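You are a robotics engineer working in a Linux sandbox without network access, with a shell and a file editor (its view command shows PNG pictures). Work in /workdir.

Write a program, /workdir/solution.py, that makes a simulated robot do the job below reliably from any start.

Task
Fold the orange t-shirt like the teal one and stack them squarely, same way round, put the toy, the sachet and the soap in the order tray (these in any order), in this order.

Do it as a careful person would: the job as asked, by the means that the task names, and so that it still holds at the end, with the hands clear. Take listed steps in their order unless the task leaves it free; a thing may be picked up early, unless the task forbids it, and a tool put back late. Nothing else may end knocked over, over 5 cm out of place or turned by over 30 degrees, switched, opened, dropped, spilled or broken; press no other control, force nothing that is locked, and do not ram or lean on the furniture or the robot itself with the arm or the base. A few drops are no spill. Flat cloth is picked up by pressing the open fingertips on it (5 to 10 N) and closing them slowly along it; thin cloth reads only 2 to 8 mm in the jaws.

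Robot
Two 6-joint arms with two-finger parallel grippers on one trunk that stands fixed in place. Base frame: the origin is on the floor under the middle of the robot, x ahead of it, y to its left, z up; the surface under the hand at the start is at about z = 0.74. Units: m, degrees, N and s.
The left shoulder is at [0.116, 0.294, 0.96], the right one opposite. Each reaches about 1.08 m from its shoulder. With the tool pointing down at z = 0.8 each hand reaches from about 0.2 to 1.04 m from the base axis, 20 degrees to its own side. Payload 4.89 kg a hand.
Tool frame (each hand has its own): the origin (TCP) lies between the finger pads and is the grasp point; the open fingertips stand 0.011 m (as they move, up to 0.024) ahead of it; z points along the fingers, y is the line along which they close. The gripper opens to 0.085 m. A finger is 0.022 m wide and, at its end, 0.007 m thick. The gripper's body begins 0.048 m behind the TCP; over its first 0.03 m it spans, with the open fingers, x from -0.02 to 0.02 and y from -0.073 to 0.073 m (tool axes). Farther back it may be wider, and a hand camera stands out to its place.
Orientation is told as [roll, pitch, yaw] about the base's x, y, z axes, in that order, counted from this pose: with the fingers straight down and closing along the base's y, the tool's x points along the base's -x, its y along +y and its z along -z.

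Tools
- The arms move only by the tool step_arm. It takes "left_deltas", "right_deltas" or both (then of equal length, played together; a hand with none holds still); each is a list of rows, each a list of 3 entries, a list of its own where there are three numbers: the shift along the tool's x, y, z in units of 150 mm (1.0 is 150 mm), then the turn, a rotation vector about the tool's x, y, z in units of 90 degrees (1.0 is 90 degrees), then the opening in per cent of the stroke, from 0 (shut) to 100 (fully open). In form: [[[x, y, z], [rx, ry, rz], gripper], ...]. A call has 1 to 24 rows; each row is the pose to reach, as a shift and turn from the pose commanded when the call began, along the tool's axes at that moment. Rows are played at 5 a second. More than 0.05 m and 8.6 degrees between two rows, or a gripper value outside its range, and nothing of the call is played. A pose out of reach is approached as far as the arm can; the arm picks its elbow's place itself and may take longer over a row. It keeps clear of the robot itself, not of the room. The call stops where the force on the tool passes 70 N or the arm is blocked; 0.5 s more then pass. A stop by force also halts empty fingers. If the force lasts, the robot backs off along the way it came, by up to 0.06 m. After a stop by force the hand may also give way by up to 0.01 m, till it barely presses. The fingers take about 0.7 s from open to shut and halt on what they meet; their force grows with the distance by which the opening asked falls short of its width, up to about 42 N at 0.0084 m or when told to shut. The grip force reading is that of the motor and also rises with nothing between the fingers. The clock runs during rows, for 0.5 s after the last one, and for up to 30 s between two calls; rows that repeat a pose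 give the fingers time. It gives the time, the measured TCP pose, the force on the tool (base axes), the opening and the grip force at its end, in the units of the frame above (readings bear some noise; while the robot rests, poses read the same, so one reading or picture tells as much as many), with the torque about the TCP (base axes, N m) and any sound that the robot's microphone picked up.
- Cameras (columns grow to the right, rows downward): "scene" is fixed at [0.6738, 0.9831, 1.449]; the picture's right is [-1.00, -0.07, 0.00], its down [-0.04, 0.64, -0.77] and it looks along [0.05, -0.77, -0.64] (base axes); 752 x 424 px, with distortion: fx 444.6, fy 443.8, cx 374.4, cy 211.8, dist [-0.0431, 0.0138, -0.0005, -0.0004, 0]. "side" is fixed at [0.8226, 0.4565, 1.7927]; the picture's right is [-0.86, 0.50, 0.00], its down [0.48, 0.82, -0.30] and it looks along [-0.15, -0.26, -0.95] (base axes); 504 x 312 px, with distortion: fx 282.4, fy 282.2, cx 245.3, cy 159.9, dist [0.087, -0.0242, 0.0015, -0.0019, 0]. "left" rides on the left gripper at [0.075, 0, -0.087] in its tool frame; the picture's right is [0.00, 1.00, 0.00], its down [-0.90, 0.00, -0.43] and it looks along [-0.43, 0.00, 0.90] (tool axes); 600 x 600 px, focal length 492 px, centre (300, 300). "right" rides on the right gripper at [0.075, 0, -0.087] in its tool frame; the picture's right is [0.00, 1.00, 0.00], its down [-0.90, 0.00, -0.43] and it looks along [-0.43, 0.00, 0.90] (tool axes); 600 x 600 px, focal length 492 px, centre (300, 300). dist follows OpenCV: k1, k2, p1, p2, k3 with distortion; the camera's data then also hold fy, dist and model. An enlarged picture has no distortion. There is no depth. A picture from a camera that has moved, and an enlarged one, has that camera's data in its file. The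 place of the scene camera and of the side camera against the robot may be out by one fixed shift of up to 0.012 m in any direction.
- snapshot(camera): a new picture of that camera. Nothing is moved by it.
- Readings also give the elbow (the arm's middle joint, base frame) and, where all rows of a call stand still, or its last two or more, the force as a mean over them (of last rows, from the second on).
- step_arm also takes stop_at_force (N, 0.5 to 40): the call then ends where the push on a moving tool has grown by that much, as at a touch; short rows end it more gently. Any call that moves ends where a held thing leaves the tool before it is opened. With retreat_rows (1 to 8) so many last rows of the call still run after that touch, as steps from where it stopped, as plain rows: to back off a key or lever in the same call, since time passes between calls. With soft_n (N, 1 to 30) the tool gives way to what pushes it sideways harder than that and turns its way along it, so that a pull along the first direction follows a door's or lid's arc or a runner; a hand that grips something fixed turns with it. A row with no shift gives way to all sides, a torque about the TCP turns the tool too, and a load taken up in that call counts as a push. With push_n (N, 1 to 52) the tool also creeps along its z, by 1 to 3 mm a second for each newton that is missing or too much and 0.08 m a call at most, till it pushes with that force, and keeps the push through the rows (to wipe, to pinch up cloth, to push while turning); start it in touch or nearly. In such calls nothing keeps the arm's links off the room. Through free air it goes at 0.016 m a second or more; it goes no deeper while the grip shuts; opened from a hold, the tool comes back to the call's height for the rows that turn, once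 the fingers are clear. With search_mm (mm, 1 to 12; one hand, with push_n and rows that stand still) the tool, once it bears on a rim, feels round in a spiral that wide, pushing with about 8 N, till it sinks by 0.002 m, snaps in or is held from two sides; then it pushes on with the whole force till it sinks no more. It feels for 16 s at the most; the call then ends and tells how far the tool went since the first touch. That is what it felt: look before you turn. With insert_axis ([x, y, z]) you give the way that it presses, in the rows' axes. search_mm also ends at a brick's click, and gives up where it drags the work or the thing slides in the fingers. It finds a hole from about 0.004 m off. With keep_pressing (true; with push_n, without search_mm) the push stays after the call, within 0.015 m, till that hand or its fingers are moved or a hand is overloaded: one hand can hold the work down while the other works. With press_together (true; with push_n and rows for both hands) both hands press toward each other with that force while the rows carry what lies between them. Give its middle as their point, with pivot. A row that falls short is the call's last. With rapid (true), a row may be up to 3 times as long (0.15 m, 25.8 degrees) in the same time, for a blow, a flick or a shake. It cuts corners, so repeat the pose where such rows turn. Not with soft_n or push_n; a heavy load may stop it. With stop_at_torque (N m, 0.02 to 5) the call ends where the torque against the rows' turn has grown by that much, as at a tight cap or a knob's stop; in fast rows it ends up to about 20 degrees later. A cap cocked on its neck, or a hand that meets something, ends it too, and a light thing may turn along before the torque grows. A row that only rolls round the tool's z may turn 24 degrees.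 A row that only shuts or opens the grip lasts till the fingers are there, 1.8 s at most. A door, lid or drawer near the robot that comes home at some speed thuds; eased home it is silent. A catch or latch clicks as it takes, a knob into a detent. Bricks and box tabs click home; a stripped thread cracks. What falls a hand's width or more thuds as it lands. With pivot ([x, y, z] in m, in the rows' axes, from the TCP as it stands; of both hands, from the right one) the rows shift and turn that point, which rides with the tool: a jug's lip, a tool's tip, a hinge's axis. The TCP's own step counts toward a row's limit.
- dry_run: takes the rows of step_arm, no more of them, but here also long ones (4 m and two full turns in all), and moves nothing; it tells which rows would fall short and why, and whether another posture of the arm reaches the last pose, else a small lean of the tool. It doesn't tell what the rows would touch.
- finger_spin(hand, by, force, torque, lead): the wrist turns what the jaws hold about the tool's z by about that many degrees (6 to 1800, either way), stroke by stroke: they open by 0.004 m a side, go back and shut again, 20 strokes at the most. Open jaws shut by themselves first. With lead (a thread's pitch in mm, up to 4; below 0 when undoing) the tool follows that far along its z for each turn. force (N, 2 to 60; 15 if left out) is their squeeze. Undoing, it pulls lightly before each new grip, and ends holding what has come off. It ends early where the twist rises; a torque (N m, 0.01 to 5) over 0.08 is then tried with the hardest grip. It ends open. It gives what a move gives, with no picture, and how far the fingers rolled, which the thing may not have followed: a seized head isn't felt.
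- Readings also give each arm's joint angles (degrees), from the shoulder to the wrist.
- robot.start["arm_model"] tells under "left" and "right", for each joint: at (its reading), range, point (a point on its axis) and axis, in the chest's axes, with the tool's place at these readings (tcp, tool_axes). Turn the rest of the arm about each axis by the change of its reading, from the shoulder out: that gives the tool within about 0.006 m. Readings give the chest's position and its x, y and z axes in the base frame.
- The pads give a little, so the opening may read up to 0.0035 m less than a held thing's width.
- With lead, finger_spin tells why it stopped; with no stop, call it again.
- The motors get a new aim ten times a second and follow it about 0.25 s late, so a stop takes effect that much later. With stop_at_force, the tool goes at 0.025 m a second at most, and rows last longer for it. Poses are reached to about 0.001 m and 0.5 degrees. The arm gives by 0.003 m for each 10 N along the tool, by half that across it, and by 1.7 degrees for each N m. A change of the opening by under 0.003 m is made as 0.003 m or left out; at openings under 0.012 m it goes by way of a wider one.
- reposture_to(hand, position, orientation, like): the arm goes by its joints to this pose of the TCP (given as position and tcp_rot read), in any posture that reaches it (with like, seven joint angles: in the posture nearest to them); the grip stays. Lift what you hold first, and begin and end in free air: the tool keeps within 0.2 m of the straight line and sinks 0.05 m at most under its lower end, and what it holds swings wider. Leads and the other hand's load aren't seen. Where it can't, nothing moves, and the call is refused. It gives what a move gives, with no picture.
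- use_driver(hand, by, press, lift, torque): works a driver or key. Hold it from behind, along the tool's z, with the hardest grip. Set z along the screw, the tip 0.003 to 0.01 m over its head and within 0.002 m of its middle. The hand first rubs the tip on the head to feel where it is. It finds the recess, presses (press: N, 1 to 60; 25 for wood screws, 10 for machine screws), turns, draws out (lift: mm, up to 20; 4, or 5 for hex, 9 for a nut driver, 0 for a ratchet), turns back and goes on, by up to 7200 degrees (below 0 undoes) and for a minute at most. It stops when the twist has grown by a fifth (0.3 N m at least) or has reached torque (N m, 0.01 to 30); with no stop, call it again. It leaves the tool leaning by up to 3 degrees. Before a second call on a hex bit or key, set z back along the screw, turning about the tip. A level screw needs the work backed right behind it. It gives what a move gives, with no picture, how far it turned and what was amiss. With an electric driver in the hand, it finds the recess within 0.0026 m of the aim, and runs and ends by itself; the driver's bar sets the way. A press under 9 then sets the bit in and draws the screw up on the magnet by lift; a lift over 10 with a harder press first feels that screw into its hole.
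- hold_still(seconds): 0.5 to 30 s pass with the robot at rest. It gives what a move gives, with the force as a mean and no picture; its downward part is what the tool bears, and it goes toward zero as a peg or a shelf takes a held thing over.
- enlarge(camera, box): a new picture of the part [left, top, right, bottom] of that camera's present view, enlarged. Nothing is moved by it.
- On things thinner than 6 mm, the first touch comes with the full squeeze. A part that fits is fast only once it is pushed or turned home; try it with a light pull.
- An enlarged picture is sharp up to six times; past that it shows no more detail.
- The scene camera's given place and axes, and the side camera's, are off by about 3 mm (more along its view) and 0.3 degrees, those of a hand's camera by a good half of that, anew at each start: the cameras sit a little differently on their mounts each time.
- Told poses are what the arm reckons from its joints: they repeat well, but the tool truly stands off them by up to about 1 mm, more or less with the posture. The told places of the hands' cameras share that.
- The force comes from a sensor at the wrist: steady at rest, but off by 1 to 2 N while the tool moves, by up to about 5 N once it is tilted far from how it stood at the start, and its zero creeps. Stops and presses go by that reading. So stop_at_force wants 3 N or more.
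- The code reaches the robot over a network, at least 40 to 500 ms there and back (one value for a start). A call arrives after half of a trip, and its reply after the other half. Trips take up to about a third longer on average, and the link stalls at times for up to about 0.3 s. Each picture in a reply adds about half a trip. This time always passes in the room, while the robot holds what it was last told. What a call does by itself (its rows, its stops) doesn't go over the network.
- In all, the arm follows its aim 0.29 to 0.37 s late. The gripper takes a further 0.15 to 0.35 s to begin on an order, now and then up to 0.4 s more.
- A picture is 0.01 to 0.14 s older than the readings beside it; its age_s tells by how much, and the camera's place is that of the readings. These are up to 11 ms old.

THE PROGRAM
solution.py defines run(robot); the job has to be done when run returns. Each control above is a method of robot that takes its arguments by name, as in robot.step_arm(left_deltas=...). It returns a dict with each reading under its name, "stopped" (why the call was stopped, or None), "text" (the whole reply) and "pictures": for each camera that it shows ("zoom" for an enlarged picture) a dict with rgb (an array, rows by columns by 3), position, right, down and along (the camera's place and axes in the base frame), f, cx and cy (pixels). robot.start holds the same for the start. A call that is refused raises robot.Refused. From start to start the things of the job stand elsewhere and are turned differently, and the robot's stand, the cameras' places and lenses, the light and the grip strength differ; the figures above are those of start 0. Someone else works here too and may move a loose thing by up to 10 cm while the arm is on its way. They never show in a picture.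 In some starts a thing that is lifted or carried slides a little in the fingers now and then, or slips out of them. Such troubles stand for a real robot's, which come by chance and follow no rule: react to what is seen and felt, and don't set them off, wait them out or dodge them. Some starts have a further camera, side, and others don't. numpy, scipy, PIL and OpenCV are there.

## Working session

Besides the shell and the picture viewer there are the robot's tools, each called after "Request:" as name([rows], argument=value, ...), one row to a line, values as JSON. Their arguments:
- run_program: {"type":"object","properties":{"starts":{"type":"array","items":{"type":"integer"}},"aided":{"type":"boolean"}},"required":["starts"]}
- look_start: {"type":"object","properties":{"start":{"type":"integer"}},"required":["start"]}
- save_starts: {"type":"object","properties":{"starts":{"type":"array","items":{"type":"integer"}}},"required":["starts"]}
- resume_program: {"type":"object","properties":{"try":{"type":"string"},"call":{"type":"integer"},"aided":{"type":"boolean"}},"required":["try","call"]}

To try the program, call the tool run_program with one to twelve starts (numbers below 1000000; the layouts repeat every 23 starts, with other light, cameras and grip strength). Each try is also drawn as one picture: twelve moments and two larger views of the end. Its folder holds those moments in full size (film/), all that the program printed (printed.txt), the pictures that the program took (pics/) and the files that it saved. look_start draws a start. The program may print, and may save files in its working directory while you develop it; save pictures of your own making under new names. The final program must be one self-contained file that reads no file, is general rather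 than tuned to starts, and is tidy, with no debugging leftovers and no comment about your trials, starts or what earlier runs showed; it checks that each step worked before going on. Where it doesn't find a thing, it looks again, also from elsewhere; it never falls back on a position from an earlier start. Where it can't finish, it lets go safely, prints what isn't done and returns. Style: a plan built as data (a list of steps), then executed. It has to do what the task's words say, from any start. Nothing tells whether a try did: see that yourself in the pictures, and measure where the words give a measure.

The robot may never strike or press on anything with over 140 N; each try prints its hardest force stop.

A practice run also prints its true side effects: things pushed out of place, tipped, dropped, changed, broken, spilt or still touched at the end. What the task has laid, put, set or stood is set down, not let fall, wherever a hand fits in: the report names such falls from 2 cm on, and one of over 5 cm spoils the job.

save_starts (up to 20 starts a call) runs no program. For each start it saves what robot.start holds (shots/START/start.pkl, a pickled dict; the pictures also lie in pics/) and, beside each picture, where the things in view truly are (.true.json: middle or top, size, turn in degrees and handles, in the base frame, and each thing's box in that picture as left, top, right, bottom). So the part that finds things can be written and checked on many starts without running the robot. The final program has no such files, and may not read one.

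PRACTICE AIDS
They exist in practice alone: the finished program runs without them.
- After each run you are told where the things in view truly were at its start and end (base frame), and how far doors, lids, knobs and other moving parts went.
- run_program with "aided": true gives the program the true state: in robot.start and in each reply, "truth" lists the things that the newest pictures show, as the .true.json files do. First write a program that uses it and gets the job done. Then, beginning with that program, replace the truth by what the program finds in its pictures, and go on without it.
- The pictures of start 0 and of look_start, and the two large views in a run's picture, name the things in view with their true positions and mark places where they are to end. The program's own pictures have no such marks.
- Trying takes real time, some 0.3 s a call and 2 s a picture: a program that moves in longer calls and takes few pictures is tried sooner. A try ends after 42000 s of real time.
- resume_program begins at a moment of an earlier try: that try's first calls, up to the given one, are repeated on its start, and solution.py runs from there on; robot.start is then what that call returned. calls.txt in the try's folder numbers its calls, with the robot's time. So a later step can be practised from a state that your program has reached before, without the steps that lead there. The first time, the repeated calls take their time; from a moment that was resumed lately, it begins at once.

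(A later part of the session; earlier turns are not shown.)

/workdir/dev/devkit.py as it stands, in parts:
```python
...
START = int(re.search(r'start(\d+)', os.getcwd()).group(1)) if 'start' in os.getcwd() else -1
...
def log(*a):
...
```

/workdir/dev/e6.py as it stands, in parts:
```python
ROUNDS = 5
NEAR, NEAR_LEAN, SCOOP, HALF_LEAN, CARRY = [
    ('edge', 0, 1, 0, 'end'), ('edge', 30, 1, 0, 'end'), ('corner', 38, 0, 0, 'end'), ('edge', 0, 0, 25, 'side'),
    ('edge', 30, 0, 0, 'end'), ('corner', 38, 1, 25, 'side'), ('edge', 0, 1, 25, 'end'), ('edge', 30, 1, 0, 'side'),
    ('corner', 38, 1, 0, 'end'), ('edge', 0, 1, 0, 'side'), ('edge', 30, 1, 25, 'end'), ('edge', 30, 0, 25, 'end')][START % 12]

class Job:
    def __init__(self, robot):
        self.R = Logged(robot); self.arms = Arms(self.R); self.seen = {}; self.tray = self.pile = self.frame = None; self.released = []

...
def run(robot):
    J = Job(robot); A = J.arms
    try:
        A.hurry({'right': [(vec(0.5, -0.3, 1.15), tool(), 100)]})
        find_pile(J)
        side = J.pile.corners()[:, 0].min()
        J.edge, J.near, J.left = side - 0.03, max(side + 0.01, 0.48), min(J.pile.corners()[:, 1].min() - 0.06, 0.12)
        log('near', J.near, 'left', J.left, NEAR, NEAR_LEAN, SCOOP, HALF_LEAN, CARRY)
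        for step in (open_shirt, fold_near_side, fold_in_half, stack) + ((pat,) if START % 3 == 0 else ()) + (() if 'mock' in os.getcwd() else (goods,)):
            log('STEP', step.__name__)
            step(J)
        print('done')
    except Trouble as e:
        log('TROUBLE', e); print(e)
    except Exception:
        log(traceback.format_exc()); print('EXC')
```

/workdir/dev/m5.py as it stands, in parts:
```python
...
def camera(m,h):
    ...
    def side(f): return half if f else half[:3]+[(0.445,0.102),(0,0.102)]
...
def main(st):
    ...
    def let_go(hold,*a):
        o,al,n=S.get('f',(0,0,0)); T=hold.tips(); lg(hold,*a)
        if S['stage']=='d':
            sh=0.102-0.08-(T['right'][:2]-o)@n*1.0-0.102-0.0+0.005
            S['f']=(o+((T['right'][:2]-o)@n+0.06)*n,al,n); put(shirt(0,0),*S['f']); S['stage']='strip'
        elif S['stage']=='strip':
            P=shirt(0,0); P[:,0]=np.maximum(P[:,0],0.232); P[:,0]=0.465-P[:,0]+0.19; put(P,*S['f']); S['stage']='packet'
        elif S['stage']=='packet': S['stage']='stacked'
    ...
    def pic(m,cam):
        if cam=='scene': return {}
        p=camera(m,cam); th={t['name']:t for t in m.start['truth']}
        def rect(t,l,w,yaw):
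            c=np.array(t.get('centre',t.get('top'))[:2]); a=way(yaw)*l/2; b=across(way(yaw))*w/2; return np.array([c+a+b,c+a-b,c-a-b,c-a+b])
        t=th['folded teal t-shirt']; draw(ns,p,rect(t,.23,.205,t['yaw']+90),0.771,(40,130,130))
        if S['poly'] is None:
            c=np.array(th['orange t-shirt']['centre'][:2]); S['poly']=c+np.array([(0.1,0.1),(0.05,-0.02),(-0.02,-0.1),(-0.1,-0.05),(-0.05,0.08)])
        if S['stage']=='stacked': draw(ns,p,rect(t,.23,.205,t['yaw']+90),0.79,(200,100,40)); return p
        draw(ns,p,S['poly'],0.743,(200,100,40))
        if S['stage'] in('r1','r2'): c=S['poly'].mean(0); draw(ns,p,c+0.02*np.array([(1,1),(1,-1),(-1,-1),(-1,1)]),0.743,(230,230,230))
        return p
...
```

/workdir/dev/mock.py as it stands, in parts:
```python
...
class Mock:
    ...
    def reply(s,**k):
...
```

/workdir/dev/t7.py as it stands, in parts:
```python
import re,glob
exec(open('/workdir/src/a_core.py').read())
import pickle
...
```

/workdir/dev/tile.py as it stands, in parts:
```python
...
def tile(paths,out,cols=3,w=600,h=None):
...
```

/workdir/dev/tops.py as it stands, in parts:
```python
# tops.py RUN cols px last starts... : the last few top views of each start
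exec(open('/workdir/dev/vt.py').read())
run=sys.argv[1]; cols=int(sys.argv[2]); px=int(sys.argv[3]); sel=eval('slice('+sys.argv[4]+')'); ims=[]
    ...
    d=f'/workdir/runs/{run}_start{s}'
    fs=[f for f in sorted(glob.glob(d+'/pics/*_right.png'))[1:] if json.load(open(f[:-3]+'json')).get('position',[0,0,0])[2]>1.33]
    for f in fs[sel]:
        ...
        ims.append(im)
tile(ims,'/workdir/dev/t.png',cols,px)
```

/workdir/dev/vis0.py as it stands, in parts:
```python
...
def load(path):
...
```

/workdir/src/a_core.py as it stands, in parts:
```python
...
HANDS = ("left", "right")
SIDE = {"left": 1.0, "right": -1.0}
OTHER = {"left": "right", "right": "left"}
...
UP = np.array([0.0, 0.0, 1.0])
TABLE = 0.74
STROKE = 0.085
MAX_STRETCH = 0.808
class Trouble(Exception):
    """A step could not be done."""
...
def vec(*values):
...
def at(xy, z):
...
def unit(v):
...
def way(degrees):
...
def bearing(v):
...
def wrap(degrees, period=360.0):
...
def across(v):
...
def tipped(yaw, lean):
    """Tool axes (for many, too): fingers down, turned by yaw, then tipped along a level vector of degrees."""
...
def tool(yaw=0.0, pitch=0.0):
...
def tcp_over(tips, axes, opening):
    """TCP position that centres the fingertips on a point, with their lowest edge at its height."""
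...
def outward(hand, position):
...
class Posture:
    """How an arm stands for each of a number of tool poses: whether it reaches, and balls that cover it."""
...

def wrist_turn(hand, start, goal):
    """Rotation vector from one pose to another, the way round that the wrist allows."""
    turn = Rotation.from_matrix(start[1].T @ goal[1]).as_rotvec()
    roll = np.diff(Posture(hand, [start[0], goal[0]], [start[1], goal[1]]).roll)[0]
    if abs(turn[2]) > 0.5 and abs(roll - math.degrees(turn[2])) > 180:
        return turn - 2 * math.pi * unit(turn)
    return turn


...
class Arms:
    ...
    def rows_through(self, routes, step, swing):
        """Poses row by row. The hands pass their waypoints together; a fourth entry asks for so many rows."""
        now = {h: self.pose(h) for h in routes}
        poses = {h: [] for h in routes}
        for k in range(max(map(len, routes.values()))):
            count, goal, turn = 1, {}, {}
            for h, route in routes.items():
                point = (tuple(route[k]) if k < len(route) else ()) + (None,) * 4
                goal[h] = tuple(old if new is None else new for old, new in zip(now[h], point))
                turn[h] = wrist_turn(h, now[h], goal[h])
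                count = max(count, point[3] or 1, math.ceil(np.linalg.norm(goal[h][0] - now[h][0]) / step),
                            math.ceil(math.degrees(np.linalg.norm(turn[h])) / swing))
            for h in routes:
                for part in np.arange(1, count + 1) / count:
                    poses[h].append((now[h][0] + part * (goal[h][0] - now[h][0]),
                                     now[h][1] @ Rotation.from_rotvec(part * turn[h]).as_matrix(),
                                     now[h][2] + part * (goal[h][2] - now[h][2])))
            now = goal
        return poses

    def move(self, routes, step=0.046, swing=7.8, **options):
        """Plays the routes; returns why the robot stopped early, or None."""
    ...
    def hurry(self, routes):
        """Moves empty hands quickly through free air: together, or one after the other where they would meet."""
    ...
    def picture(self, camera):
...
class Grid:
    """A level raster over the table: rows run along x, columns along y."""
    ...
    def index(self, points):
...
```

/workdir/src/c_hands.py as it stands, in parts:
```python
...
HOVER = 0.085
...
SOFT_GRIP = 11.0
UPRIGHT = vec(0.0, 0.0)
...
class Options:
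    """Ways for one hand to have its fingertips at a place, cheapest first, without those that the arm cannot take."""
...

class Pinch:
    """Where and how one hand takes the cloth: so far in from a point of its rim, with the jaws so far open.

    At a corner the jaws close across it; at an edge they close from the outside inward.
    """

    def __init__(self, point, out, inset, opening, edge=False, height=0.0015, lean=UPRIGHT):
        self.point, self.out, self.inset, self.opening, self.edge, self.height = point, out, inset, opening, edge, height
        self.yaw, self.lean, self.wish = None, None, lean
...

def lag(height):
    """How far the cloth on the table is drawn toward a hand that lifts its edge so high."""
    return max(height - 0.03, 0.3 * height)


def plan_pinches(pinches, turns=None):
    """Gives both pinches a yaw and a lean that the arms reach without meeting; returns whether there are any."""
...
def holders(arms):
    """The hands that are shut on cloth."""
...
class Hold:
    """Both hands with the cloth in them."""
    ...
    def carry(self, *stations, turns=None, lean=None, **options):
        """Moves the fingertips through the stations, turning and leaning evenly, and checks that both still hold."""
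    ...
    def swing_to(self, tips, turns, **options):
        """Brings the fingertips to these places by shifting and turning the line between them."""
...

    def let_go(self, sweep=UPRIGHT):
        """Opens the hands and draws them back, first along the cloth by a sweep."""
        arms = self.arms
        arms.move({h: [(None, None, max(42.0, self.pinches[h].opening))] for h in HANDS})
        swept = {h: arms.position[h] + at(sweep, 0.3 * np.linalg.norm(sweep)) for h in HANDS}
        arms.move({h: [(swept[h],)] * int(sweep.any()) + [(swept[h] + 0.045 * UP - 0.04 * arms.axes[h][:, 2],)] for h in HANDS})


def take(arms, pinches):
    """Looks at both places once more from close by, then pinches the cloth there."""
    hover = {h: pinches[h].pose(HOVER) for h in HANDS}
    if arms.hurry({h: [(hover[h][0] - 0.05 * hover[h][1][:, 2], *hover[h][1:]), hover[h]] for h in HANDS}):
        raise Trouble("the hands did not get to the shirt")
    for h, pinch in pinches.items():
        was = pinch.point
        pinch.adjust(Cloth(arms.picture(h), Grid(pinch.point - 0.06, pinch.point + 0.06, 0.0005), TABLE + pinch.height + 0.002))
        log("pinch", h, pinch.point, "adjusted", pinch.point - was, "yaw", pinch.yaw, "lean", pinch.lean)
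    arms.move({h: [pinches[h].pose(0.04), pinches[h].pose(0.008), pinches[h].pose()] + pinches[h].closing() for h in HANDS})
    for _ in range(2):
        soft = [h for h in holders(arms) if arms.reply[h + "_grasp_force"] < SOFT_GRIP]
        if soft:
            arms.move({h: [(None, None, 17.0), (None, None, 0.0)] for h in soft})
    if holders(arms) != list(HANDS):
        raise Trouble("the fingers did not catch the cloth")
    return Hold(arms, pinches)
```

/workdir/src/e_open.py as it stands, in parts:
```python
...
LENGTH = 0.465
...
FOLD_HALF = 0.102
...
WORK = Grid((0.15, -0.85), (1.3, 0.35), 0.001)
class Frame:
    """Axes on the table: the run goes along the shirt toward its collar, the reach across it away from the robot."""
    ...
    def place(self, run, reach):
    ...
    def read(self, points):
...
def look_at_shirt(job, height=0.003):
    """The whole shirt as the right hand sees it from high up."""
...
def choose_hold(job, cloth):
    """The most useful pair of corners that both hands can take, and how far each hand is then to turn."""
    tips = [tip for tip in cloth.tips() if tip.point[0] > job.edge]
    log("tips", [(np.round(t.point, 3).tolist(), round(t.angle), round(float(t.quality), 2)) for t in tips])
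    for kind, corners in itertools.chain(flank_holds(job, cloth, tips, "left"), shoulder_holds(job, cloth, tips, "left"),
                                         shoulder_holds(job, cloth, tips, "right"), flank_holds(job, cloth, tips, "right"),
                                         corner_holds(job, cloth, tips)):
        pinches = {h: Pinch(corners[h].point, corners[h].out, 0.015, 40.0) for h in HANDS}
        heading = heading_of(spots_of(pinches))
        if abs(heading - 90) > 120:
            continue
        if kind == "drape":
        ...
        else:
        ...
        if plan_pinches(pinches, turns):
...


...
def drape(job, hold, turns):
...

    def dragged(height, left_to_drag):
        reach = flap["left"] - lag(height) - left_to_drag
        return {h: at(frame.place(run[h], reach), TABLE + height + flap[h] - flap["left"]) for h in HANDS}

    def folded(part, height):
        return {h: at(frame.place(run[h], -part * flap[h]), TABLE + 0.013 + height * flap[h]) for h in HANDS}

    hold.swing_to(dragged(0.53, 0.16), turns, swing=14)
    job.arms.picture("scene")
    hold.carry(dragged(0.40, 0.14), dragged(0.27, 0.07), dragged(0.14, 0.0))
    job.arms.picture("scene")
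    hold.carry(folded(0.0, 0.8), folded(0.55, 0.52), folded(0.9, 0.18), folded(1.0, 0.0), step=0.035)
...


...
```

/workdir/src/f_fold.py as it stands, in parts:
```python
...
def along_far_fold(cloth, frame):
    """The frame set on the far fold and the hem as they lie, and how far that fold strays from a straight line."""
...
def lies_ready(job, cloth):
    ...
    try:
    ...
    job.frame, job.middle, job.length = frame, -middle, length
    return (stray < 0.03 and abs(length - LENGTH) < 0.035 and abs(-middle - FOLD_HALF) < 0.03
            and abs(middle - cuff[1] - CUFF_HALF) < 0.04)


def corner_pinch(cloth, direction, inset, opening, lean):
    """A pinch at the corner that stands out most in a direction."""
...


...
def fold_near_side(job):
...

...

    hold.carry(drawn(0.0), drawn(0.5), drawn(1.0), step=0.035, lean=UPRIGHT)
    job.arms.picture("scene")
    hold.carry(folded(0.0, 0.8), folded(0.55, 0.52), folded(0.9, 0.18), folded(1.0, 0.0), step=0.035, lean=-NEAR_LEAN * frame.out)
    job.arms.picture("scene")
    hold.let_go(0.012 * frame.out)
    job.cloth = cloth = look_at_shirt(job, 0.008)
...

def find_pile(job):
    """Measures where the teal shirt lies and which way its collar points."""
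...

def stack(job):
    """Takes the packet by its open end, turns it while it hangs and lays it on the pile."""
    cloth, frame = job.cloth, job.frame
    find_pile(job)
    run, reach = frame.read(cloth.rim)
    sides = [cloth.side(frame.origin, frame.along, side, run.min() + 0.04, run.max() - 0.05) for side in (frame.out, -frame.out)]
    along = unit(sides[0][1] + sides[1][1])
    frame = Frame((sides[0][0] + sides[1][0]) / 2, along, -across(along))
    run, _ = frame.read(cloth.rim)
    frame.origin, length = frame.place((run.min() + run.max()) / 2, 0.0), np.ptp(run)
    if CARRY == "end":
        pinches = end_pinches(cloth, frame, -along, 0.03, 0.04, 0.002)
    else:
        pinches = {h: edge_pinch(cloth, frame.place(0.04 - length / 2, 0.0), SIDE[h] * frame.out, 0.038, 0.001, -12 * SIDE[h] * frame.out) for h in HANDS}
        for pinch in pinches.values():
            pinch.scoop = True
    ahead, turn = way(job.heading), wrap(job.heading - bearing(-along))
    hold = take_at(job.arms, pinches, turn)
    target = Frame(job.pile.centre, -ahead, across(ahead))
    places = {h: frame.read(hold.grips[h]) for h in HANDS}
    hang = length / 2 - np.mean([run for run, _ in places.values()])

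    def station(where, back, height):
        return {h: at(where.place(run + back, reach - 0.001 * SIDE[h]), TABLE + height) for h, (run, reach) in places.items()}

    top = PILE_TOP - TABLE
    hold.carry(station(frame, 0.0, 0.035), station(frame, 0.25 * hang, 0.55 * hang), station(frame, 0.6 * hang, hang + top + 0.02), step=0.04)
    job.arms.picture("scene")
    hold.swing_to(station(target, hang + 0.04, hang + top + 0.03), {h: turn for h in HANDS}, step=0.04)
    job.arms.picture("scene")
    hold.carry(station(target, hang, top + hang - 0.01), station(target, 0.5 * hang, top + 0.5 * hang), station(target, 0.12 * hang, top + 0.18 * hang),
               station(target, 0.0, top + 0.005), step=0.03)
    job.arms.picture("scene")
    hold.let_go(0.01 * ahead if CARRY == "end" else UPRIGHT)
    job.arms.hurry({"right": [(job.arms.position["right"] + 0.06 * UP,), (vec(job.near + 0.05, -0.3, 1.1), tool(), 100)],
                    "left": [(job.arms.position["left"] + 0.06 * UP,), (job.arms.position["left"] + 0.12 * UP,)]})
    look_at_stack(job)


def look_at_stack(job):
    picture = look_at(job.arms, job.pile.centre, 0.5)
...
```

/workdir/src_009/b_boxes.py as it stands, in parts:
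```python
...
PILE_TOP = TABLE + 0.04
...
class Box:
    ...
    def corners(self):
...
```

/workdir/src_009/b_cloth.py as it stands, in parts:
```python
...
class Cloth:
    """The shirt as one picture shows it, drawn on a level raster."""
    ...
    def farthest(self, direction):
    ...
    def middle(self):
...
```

```bash
cd /workdir; cp -r src src_010; python3 - <<'E'
import re
def sub(path, old, new):
    s=open(path).read(); assert s.count(old)==1,(path,old,s.count(old)); open(path,'w').write(s.replace(old,new))
sub('src/a_core.py','''def wrist_turn(''','''def within_reach(hand, position, axes):
    """The position, drawn toward the shoulder as far as the arm needs."""
    for _ in range(3):
        excess = Posture(hand, position, axes).stretch[0] - MAX_STRETCH - 0.003
        if excess > 0:
            position = position - excess * at(way(outward(hand, position)), 0.0)
    return position


def wrist_turn(''')
sub('src/a_core.py','''                    poses[h].append((now[h][0] + part * (goal[h][0] - now[h][0]),
                                     now[h][1] @ Rotation.from_rotvec(part * turn[h]).as_matrix(),
                                     now[h][2] + part * (goal[h][2] - now[h][2])))
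''','''                    axes = now[h][1] @ Rotation.from_rotvec(part * turn[h]).as_matrix()
                    position = within_reach(h, now[h][0] + part * (goal[h][0] - now[h][0]), axes)
                    poses[h].append((position, axes, now[h][2] + part * (goal[h][2] - now[h][2])))
''')
sub('src/a_core.py','''        now = {h: self.pose(h) for h in routes}
''','''        now = {h: self.pose(h) for h in routes}
''')
s=open('src/c_hands.py').read()
a=s.index('class Pinch:'); b=s.index('def lag(')
s=s[:a]+'''class CornerPinch:
    """Takes the cloth a little way in from a corner, with the jaws closing across the corner."""

    JAWS_ACROSS, SKEWS = 0, (0, 15, -15, 30, -30, 45, -45, 60, -60)

    def __init__(self, point, out, inset, opening, tilt=0.0):
        self.point, self.out, self.inset, self.opening, self.height = point, out, inset, opening, 0.0015
        self.yaw, self.lean, self.wish = None, None, -tilt * out

    def spot(self):
        return self.point - self.inset * self.out

    def grip(self):
        """The point of the cloth that comes to be between the fingertips."""
        return self.spot()

    def pose(self, rise=0.0):
        axes = tipped(self.yaw, self.lean)
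        return tcp_over(at(self.spot(), TABLE + self.height + rise), axes, self.opening), axes, self.opening

    def closing(self):
        return [(None, None, 0.0)]

    def options(self, hand, turn):
        """The ways to take the cloth here if the hand is then to turn by so many degrees."""
        tips = at(self.spot(), TABLE + self.height)
        skew, flip, pitch = np.array(list(itertools.product(self.SKEWS, (0, 180), range(-45, 46, 5))), float).T
        ahead = outward(hand, tips) + 9 * SIDE[hand]
        twist = wrap(bearing(self.out) + self.JAWS_ACROSS + flip + skew - ahead)
        facing = np.array([way(yaw) for yaw in ahead + twist])
        leans = self.wish + (pitch - facing @ self.wish)[:, None] * facing
        costs = ((2 * skew / max(self.SKEWS)) ** 2 + np.sum((leans - self.wish) ** 2, 1) / 20 ** 2
                 + (np.maximum(np.abs(twist), np.abs(twist + turn)) / 155) ** 6)
        return Options(hand, tips, self.opening, ahead + twist, leans, costs, HOVER)

    def rim_near(self, cloth, lane):
        """How far beyond the expected point the rim runs in a lane through it."""
        offsets = np.zeros((0, 2)) if cloth.rim is None else cloth.rim - self.point
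        beyond = offsets @ self.out
        close = (np.abs(beyond) < 0.028) & (np.abs(offsets @ across(self.out)) < lane)
        if not close.any():
            raise Trouble("the shirt is not where it was seen")
        return beyond[close].max()

    def adjust(self, cloth):
        """Moves the pinch to where a close picture shows its place."""
        self.rim_near(cloth, 0.02)
        tips = [t.point for t in cloth.tips() if np.linalg.norm(t.point - self.point) < 0.018 and t.out @ self.out > 0.6]
        self.point = min(tips or [self.point], key=lambda point: np.linalg.norm(point - self.point))


class EdgePinch(CornerPinch):
    """Takes a bite of an edge: the inner finger pins the cloth, the outer one gathers it along the table."""

    JAWS_ACROSS, SKEWS = 90, (0, 10, -10, 20, -20)

    def __init__(self, cloth, through, out, bite, thickness, tilt=0.0):
        offsets = cloth.rim - through
        lane = np.abs(offsets @ across(out)) < 0.01
        if not lane.any():
            raise Trouble("an edge of the shirt is not where it should be")
        gape = bite + 0.007
        opening = 100 * gape / math.cos(math.radians(tilt)) / STROKE
        super().__init__(through + (offsets[lane] @ out).max() * out, out, bite - gape / 2, opening, tilt)
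        self.bite, self.thickness, self.height = bite, thickness, 0.0

    def grip(self):
        return self.point - (self.bite - 0.003) * self.out

    def closing(self):
        axes, route = tipped(self.yaw, self.lean), [(None, None, None)]
        for part in (0.2, 0.4, 0.6, 0.8, 1.0):
            tips = at(self.spot() + part * (self.grip() - self.spot()), TABLE + self.height + part ** 3 * self.thickness / 2)
            route.append((tcp_over(tips, axes, (1 - part) * self.opening), axes, (1 - part) * self.opening))
        return route + [(None, None, 0.0)]

    def adjust(self, cloth):
        self.point = self.point + self.rim_near(cloth, 0.01) * self.out


'''+s[b:]
a=s.index('    def let_go(')
s=s[:a]+'''    def let_go(self, sweep=UPRIGHT):
        """Opens the hands and draws them back, first along the cloth by a sweep."""
        arms = self.arms
        arms.move({h: [(None, None, max(42.0, self.pinches[h].opening))] for h in HANDS})
        swept = {h: arms.position[h] + at(sweep, 0.004) for h in HANDS}
        arms.move({h: [(swept[h], None, None, 2)] * int(sweep.any()) + [(swept[h] + 0.045 * UP - 0.04 * arms.axes[h][:, 2],)] for h in HANDS})


def take(arms, pinches, tries=1):
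    """Looks at both places once more from close by, then pinches the cloth there."""
    hover = {h: pinches[h].pose(HOVER) for h in HANDS}
    if arms.hurry({h: [(hover[h][0] - 0.05 * hover[h][1][:, 2], *hover[h][1:]), hover[h]] for h in HANDS}):
        raise Trouble("the hands did not get to the shirt")
    empty = HANDS
    for attempt in range(tries):
        if attempt:
            arms.move({h: [(None, None, pinches[h].opening)] for h in empty})
            arms.move({h: [pinches[h].pose(HOVER)] for h in empty})
        for h in empty:
            pinch, was = pinches[h], pinches[h].point
            pinch.adjust(Cloth(arms.picture(h), Grid(pinch.point - 0.06, pinch.point + 0.06, 0.0005), TABLE + 0.004))
            pinch.height -= 0.001 * attempt
            log("pinch", h, pinch.point, "adjusted", pinch.point - was, "yaw", pinch.yaw, "lean", pinch.lean)
        arms.move({h: [pinches[h].pose(0.04), pinches[h].pose(0.008), pinches[h].pose()] + pinches[h].closing() for h in empty})
        for _ in range(2):
            soft = [h for h in holders(arms) if arms.reply[h + "_grasp_force"] < SOFT_GRIP]
            if soft:
                arms.move({h: [(None, None, 100 * (arms.width[h] + 0.011) / STROKE), (None, None, 0.0)] for h in soft})
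        empty = [h for h in HANDS if h not in holders(arms)]
        if not empty:
            return Hold(arms, pinches)
    raise Trouble("the fingers did not catch the cloth")
'''
open('src/c_hands.py','w').write(s)
sub('src/e_open.py','Pinch(corners[h].point','CornerPinch(corners[h].point')
sub('src/e_open.py','''        return {h: at(frame.place(run[h], -part * flap[h]), TABLE + 0.013 + height * flap[h]) for h in HANDS}
''','''        return {h: at(frame.place(run[h], -part * (flap[h] + further[h])), TABLE + 0.013 + height * flap[h]) for h in HANDS}
''')
sub('src/e_open.py','''
    def dragged(''','''    further = {"left": 0.02, "right": -0.008}

    def dragged(''')
sub('src/e_open.py','''    job.arms.picture("scene")
    hold.carry(dragged(0.40, 0.14), dragged(0.27, 0.07), dragged(0.14, 0.0))
    job.arms.picture("scene")
''','''    hold.carry(dragged(0.40, 0.14), dragged(0.27, 0.07), dragged(0.14, 0.0))
''')
s=open('src/f_fold.py').read()
a=s.index('def corner_pinch('); b=s.index('def find_pile('); c=s.index('def stack('); d=s.index('def look_at_stack(')
s=s[:a]+'''def corner_pinch(cloth, direction, inset, opening, tilt):
    """A pinch at the corner that stands out most in a direction."""
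    point = cloth.farthest(direction)
    tips = [tip for tip in cloth.tips() if np.linalg.norm(tip.point - point) < 0.015]
    point, out = (tips[0].point, tips[0].out) if tips else (point, unit(direction))
    return CornerPinch(point, out, inset, opening, tilt)


def take_at(arms, choices, turn=0.0):
    """Takes the cloth with the first pair of pinches that the arms can reach."""
    for pinches in choices:
        if plan_pinches(pinches, {h: turn for h in HANDS}):
            return take(arms, pinches, 3)
    raise Trouble("the edges of the shirt cannot be reached")


def far_fold_in_scene(arms, frame, runs):
    """The reach of the far fold at these runs as the fixed camera shows it, or None."""
    cloth = Cloth(arms.picture("scene"), WORK, TABLE + 0.008)
    if cloth.area < 0.05:
        return None
    origin, along, stray = cloth.side(frame.origin, frame.along, frame.out, 0.05, 0.36)
    return {h: frame.read(origin + runs[h] * along)[1] for h in HANDS} if stray < 0.02 else None


def fold_near_side(job):
    """Draws the shirt smooth and toward the robot by its near cuff and hem corner, then folds that side in."""
    cloth, frame = job.cloth, job.frame
    width = np.clip(2 * job.middle, 0.198, 0.208)
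    hold = take_at(job.arms, [{"left": corner_pinch(cloth, 0.2 * frame.along - frame.out, 0.012, 36.0, 25),
                               "right": corner_pinch(cloth, -frame.along - frame.out, 0.012, 36.0, 25)}])
    runs, grips = (dict(zip(HANDS, both)) for both in frame.read(np.array([hold.grips[h] for h in HANDS])))
    shift = max(0.04, frame.place(0.0, -width)[0] - max(job.edge + 0.06, 0.51))
    before = far_fold_in_scene(job.arms, frame, runs)
    hold.carry(*({h: at(frame.place(runs[h], grips[h] - drawn), TABLE + height) for h in HANDS}
                 for drawn, height in ((0.008, 0.016), (shift, 0.02))), step=0.03)
    after = far_fold_in_scene(job.arms, frame, runs)
    slack = {h: np.clip(after[h] - before[h] + shift, -0.01, 0.05) if before and after else 0.01 for h in HANDS}
    log("SLACK", before, after, slack)
    flap = {h: slack[h] - width - grips[h] for h in HANDS}
    loss, rest = {"left": 0.03, "right": 0.004}, {"left": 0.018, "right": 0.008}

    def folded(part, height):
        return {h: at(frame.place(runs[h], slack[h] - shift - width + part * flap[h] - max(part, 0.0) * loss[h]),
                      TABLE + rest[h] + height * flap[h]) for h in HANDS}

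    hold.carry(folded(-0.6, 0.5), folded(0.0, 0.75), folded(0.55, 0.52), folded(0.9, 0.18), folded(1.0, 0.0), step=0.035, lean=-NEAR_LEAN * frame.out)
    hold.let_go(0.012 * frame.out)
    job.cloth = cloth = look_at_shirt(job, 0.008)
    job.frame, stray = along_far_fold(cloth, frame)
    origin, along, near_stray = cloth.side(job.frame.origin, job.frame.along, -job.frame.out, 0.03, LENGTH - 0.06)
    widths = [-job.frame.read(origin + run * along)[1] for run in (0.0, 0.43)]
    neck = cloth.neck(job.frame.along)
    log("STRIP want", width, "widths", np.array(widths), "stray", stray, near_stray, "length", job.frame.read(cloth.rim)[0].max(),
        "neck", None if neck is None else np.array(job.frame.read(neck)), "shift", shift, "moved", np.array(frame.read(job.frame.origin)),
        "turn", wrap(bearing(job.frame.along) - bearing(frame.along)))


def centred(cloth, frame):
    """The frame set in the middle of a piece with two straight sides, and that piece's length."""
    run, _ = frame.read(cloth.rim)
    far, near = (cloth.side(frame.origin, frame.along, out, run.min() + 0.04, run.max() - 0.06) for out in (frame.out, -frame.out))
    along = unit(far[1] + near[1])
    frame = Frame((far[0] + near[0]) / 2, along, -across(along))
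    run, _ = frame.read(cloth.rim)
    return Frame(frame.place((run.min() + run.max()) / 2, 0.0), frame.along, frame.out), np.ptp(run)


def sides_near(cloth, frame, end):
    """The points of the far and of the near side that stand out most, a little way from one end."""
    band = cloth.rim[np.abs(cloth.rim @ end - (cloth.rim @ end).max() + 0.06) < 0.03]
    return band[np.argmax(band @ frame.out)], band[np.argmin(band @ frame.out)]


def end_pinches(cloth, frame, end, far_hand, bite, thickness, tilt):
    """Pinches of one end, a little way in from its two sides."""
    far, near = sides_near(cloth, frame, end)
    return {far_hand: EdgePinch(cloth, far - 0.028 * frame.out, end, bite, thickness, tilt),
            OTHER[far_hand]: EdgePinch(cloth, near + 0.028 * frame.out, end, bite, thickness, tilt)}


def fold_in_half(job):
    """Takes the strip by its hem and lays the hem on the shoulders."""
    cloth = job.cloth
    frame, length = centred(cloth, job.frame)
    neck = cloth.neck(frame.along)
    collar = length / 2 - 0.01 if neck is None else frame.read(neck)[0]
    hold = take_at(job.arms, (end_pinches(cloth, frame, -frame.along, "right", HEM_BITE, 0.004, tilt) for tilt in (HEM_TILT, 6, 0, -8)))
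    job.arms.picture("right")
    runs, reaches_ = (dict(zip(HANDS, both)) for both in frame.read(np.array([hold.grips[h] for h in HANDS])))
    aside = frame.read(sum(sides_near(cloth, frame, frame.along)) / 2)[1] - np.mean(list(reaches_.values()))
    goal = collar - HEM_BITE - 0.006

    def station(part, height):
        return {h: at(frame.place(runs[h] + part * (goal - runs[h]), reaches_[h] + part * aside), TABLE + height) for h in HANDS}

    hold.carry(station(0.02, 0.035), station(0.2, 0.12), station(0.5, 0.17), station(0.78, 0.125), station(0.95, 0.055), station(1.0, 0.018),
               step=0.04, lean=UPRIGHT)
    job.arms.picture("right")
    hold.let_go(HEM_SWEEP * frame.along)
    job.cloth = cloth = look_at_shirt(job, 0.014)
    job.frame = frame
    run, reach = frame.read(cloth.rim)
    log("PACKET run", run.min(), run.max(), "collar", collar, "reach", reach.min(), reach.max(), "size", np.ptp(run), np.ptp(reach), "area", cloth.area)


'''+s[b:c]+'''def stack(job):
    """Takes the packet by one end, turns it while it hangs and lays it on the pile with its other face up."""
    cloth = job.cloth
    find_pile(job)
    frame, length = centred(cloth, job.frame)
    end = 1.0 if CARRY != "fold" else -1.0
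    if CARRY == "corner":
        choices = [{h: corner_pinch(cloth, frame.along + SIDE[h] * frame.out, 0.028, 68.0, TILT) for h in HANDS}]
        for h in HANDS:
            choices[0][h].out = unit(frame.along + SIDE[h] * frame.out)
    else:
        choices = (end_pinches(cloth, frame, end * frame.along, "left", BITE, 0.009, tilt) for tilt in (TILT, 20, 10, 0))
    ahead, turn = way(job.heading), wrap(job.heading - bearing(-frame.along))
    hold = take_at(job.arms, choices, turn)
    job.arms.picture("right")
    target = Frame(job.pile.centre, ahead, across(ahead))
    places = {h: frame.read(hold.grips[h]) for h in HANDS}
    hang = length / 2 + abs(np.mean([run for run, _ in places.values()]))

    def station(where, back, height):
        return {h: at(where.place(run - end * back, reach), TABLE + height) for h, (run, reach) in places.items()}

    top = PILE_TOP - TABLE
    hold.carry(station(frame, 0.0, 0.035), station(frame, 0.2 * hang, 0.55 * hang), station(frame, 0.6 * hang, hang + top + 0.02), step=0.04, lean=UPRIGHT)
    job.arms.picture("scene")
    hold.swing_to(station(target, hang + 0.045, hang + top + 0.03), {h: turn for h in HANDS}, step=0.04)
    job.arms.picture("scene")
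    hold.carry(station(target, hang + 0.005, top + hang - 0.015), station(target, 0.6 * hang, top + 0.65 * hang), station(target, 0.3 * hang, top + 0.38 * hang),
               station(target, 0.1 * hang, top + 0.16 * hang), station(target, 0.0, top + 0.012), step=0.03)
    job.arms.picture("scene")
    job.arms.picture("left")
    hold.let_go(SWEEP * end * ahead)
    job.arms.hurry({"right": [(job.arms.position["right"] + 0.04 * UP,), (vec(job.near + 0.05, -0.3, 1.1), tool(), 100)],
                    "left": [(job.arms.position["left"] + 0.04 * UP,), (job.arms.position["left"] + 0.12 * UP,)]})
    look_at_stack(job)


'''+s[d:]
s=s.replace('''    return (stray < 0.03 and abs(length - LENGTH) < 0.035 and abs(-middle - FOLD_HALF) < 0.03
''','''    return (stray < 0.03 and abs(length - LENGTH) < 0.025 and abs(-middle - FOLD_HALF) < 0.025
''')
open('src/f_fold.py','w').write(s)
s=open('dev/e6.py').read()
a=s.index('NEAR, NEAR_LEAN'); b=s.index('class Job')
s=s[:a]+'''NEAR_LEAN = (38, 20)[START % 2]
HEM_TILT, HEM_BITE, HEM_SWEEP = [(6, 0.028, 0.03), (20, 0.028, 0.012), (6, 0.022, 0.012)][START % 3]
CARRY, TILT, BITE, SWEEP = [
    ('open', 10, 0.045, 0.05), ('fold', 10, 0.04, 0.01), ('open', 35, 0.04, 0.01), ('open', 10, 0.045, 0.01),
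    ('corner', 15, 0, 0.0), ('open', 35, 0.04, 0.05), ('fold', 10, 0.03, 0.04), ('open', 20, 0.036, 0.04),
    ('fold', 30, 0.04, 0.01), ('open', 45, 0.036, 0.03), ('corner', 15, 0, 0.02), ('open', 20, 0.05, 0.05)][START % 12]

'''+s[b:]
s=s.replace("NEAR, NEAR_LEAN, SCOOP, HALF_LEAN, CARRY)","NEAR_LEAN, HEM_TILT, HEM_BITE, HEM_SWEEP, CARRY, TILT, BITE, SWEEP)").replace("((pat,) if START % 3 == 0 else ())","((pat,) if START % 4 == 3 else ())")
open('dev/e7.py','w').write(s)
s=open('dev/m5.py').read()
s=s.replace("S['f']=(o+((T['right'][:2]-o)@n+0.06)*n,al,n)","S['f']=(o+((T['right'][:2]-o)@n+0.045)*n,al,n)")
s=s.replace("P[:,0]=0.465-P[:,0]+0.19; put","P=np.array([(0.232,-.102),(0.232,.102),(.465,.102),(.465,-.102)]); put")
s=s.replace("if cam=='scene': return {}","if cam=='scene': return camera(m,'left')")
open('dev/m5.py','w').write(s)
E
dev/build.sh dev/e7.py; python3 dev/m5.py 0 1 2 3 4 5 6 7 8 9 10 11 2>&1 | sed 's/.*fold_near_side/near/' | cut -c1-400
```

```text
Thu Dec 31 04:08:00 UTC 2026
done
near; -23.283 [22.964 -9.882]; 41.363 [18.763 16.521]; fold_in_half; -6.053 [5.605 5.439]; -6.053 [-9.312  7.021]; stack; -6.193 [-11.02   -8.863]; -6.193 [  3.892 -10.481]; 
== 0 105
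done
near; -24.282 [ 22.788 -10.281]; 42.094 [18.551 16.759]; fold_in_half; -15.981 [43.877  7.922]; -5.981 [ 2.084 19.891]; stack; -25.876 [17.597  1.908]; -5.876 [40.814  5.852]; 
== 1 105
done
near; -19.619 [23.549 -8.394]; 39.16 [19.385 15.787]; fold_in_half; -6.017 [5.601 5.443]; -6.017 [-9.316  7.015]; stack; 
   [60] 7r t=84 ['GAP row 5 0.006']
-5.893 [-13.541 -33.788]; -5.893 [  1.38  -35.328]; 
== 2 108
done
near; -21.807 [23.211 -9.287]; 41.638 [18.684 16.611]; fold_in_half; -5.986 [15.544  4.403]; -5.986 [0.626 5.967]; stack; -5.792 [-10.958  -8.94 ]; -5.792 [  8.94  -10.958]; pat; 
== 3 114
done
near; -22.826 [23.042 -9.698]; 40.454 [19.023 16.221]; fold_in_half; -16.007 [29.462 12.038]; -6.007 [ 2.093 19.89 ]; stack; -140.812 [-11.762  -9.311]; -50.812 [  8.913 -12.087]; 
== 4 102
done
near; -23.387 [22.946 -9.924]; 43.21 [18.221 17.117]; fold_in_half; -6.006 [5.6   5.444]; -6.006 [-9.317  7.013]; stack; 
   [59] 7r t=81 ['GAP row 4 0.014']
-5.784 [-13.476 -33.814]; -5.784 [  1.447 -35.326]; 
== 5 105
done
near; -20.774 [23.375 -8.867]; 41.752 [18.651 16.648]; fold_in_half; -6.055 [10.577  4.912]; -6.055 [-4.339  6.494]; stack; -5.997 [1.045 9.945]; -5.997 [15.963  8.378]; 
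== 6 105
done
near; -21.207 [23.307 -9.043]; 38.008 [19.698 15.394]; fold_in_half; -5.959 [26.941 17.297]; -5.959 [ 2.076 19.892]; stack; -6.042 [-12.05  -18.836]; -6.042 [  2.867 -20.415]; pat; 
== 7 114
done
near; -21.34 [23.286 -9.098]; 37.868 [19.736 15.346]; fold_in_half; -6.002 [10.573  4.921]; -6.002 [-4.345  6.49 ]; stack; -6.376 [13.27  28.704]; -6.376 [28.177 27.038]; 
== 8 106
done
near; -22.03 [23.175 -9.377]; 41.32 [18.776 16.507]; fold_in_half; -6.0 [5.6   5.445]; -6.0 [-9.318  7.012]; stack; -6.124 [ -9.772 -44.21 ]; -6.124 [  5.143 -45.81 ]; 
== 9 104
done
near; -22.446 [23.106 -9.545]; 41.299 [18.782 16.5  ]; fold_in_half; -6.036 [31.937 16.735]; -6.036 [ 2.103 19.889]; stack; -140.809 [-12.09   -8.909]; -50.809 [  9.167 -11.88 ]; 
== 10 103
done
near; -21.091 [23.325 -8.996]; 37.868 [19.736 15.346]; fold_in_half; -6.025 [5.602 5.442]; -6.025 [-9.315  7.016]; stack; -6.319 [-12.14  -18.778]; -6.319 [  2.768 -20.429]; pat; 
== 11 114
```

```bash
cd /workdir; cat > /tmp/sc.py <<'E'
exec(open('/workdir/dev/vt.py').read())
ims=[]
for s in range(12):
    if s==1: continue
    d=f'/workdir/runs/010_start{s}'
    fs=sorted(glob.glob(d+'/pics/*.png'))
    tops=[f for f in fs[4:] if f.endswith('right.png') and json.load(open(f[:-3]+'json'))['position'][2]>1.33]
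    top=tops[-1] if s in(2,7) else tops[-2]
    sc=[f for f in fs[:fs.index(top)] if f.endswith('scene.png')][-2]
    c=Cloth(load(top),WORK,0.748); c2=Cloth(load(sc),WORK,0.748)
    fr=Frame(c.middle()+vec(0.1,-0.23),way(83),way(-7)); fr,_=along_far_fold(c,fr)
    o,a,st=c2.side(fr.origin,fr.along,fr.out,0.05,0.36)
    print(s,round(c2.area,3),[round(fr.read(o+r*a)[1],3) for r in(0.02,0.33)],round(st,3),load(sc)['position'])
E
python3 /tmp/sc.py
```

```text
0 0.108 [np.float64(0.012), np.float64(0.004)] 0.005 [0.6738 0.9831 1.449 ]
2 0.11 [np.float64(0.015), np.float64(0.017)] 0.009 [0.1409 0.8275 1.3686]
3 0.143 [np.float64(0.006), np.float64(-0.001)] 0.008 [ 1.0987 -0.9216  1.5181]
4 0.135 [np.float64(-0.0), np.float64(-0.003)] 0.004 [0.9075 0.6577 1.6055]
5 0.057 [np.float64(-0.681), np.float64(-0.544)] 0.045 [ 0.8654 -0.3496  1.6139]
6 0.12 [np.float64(0.002), np.float64(0.0)] 0.004 [0.7904 0.8631 1.5577]
7 0.132 [np.float64(0.003), np.float64(-0.0)] 0.007 [0.8274 0.6013 1.6288]
8 0.063 [np.float64(-0.578), np.float64(-0.305)] 0.073 [ 0.8422 -0.4487  1.5002]
9 0.076 [np.float64(-0.676), np.float64(-0.568)] 0.043 [ 0.7429 -0.5173  1.5339]
10 0.072 [np.float64(-0.406), np.float64(-0.156)] 0.075 [ 0.9618 -0.3929  1.5573]
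11 0.04 [np.float64(-0.617), np.float64(-0.484)] 0.019 [0.9903 0.8882 1.3522]
```

```bash
cd /workdir; cat > /tmp/sc.py <<'E'
exec(open('/workdir/dev/vt.py').read())
ims=[]
for s in range(12):
    if s==1: continue
    d=f'/workdir/runs/010_start{s}'
    fs=sorted(glob.glob(d+'/pics/*.png'))
    tops=[f for f in fs[4:] if f.endswith('right.png') and json.load(open(f[:-3]+'json'))['position'][2]>1.33]
    ar=[Cloth(load(f),WORK,0.748) for f in tops]
    k=max(i for i,c in enumerate(ar) if c.area>0.09 and np.ptp(c.rim[:,1])>0.42); top=tops[k]; c=ar[k]
    sc=[f for f in fs[:fs.index(top)] if f.endswith('scene.png')][-2]
    c2=Cloth(load(sc),WORK,0.748)
    fr=Frame(c.middle()+vec(0.1,-0.23),way(83),way(-7)); fr,_=along_far_fold(c,fr)
    o,a,st=c2.side(fr.origin,fr.along,fr.out,0.05,0.36)
    print(s,sc[-13:],round(c2.area,3),[round(float(fr.read(o+r*a)[1]),3) for r in(0.02,0.33)],round(st,3),load(sc)['position']); ims.append(sc)
tile(ims,'/workdir/dev/t.png',4,450)
E
python3 /tmp/sc.py
```

```text
0 064_scene.png 0.108 [0.012, 0.004] 0.005 [0.6738 0.9831 1.449 ]
2 054_scene.png 0.11 [0.015, 0.017] 0.009 [0.1409 0.8275 1.3686]
3 067_scene.png 0.143 [0.006, -0.001] 0.008 [ 1.0987 -0.9216  1.5181]
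4 066_scene.png 0.135 [-0.0, -0.003] 0.004 [0.9075 0.6577 1.6055]
5 093_scene.png 0.065 [-0.267, -0.064] 0.02 [ 0.8654 -0.3496  1.6139]
6 069_scene.png 0.12 [0.002, 0.0] 0.004 [0.7904 0.8631 1.5577]
7 053_scene.png 0.132 [0.003, -0.0] 0.007 [0.8274 0.6013 1.6288]
8 071_scene.png 0.063 [-0.578, -0.305] 0.073 [ 0.8422 -0.4487  1.5002]
9 064_scene.png 0.086 [-0.234, -0.04] 0.115 [ 0.7429 -0.5173  1.5339]
10 069_scene.png 0.072 [-0.406, -0.156] 0.075 [ 0.9618 -0.3929  1.5573]
11 065_scene.png 0.129 [0.0, -0.001] 0.002 [0.9903 0.8882 1.3522]
```

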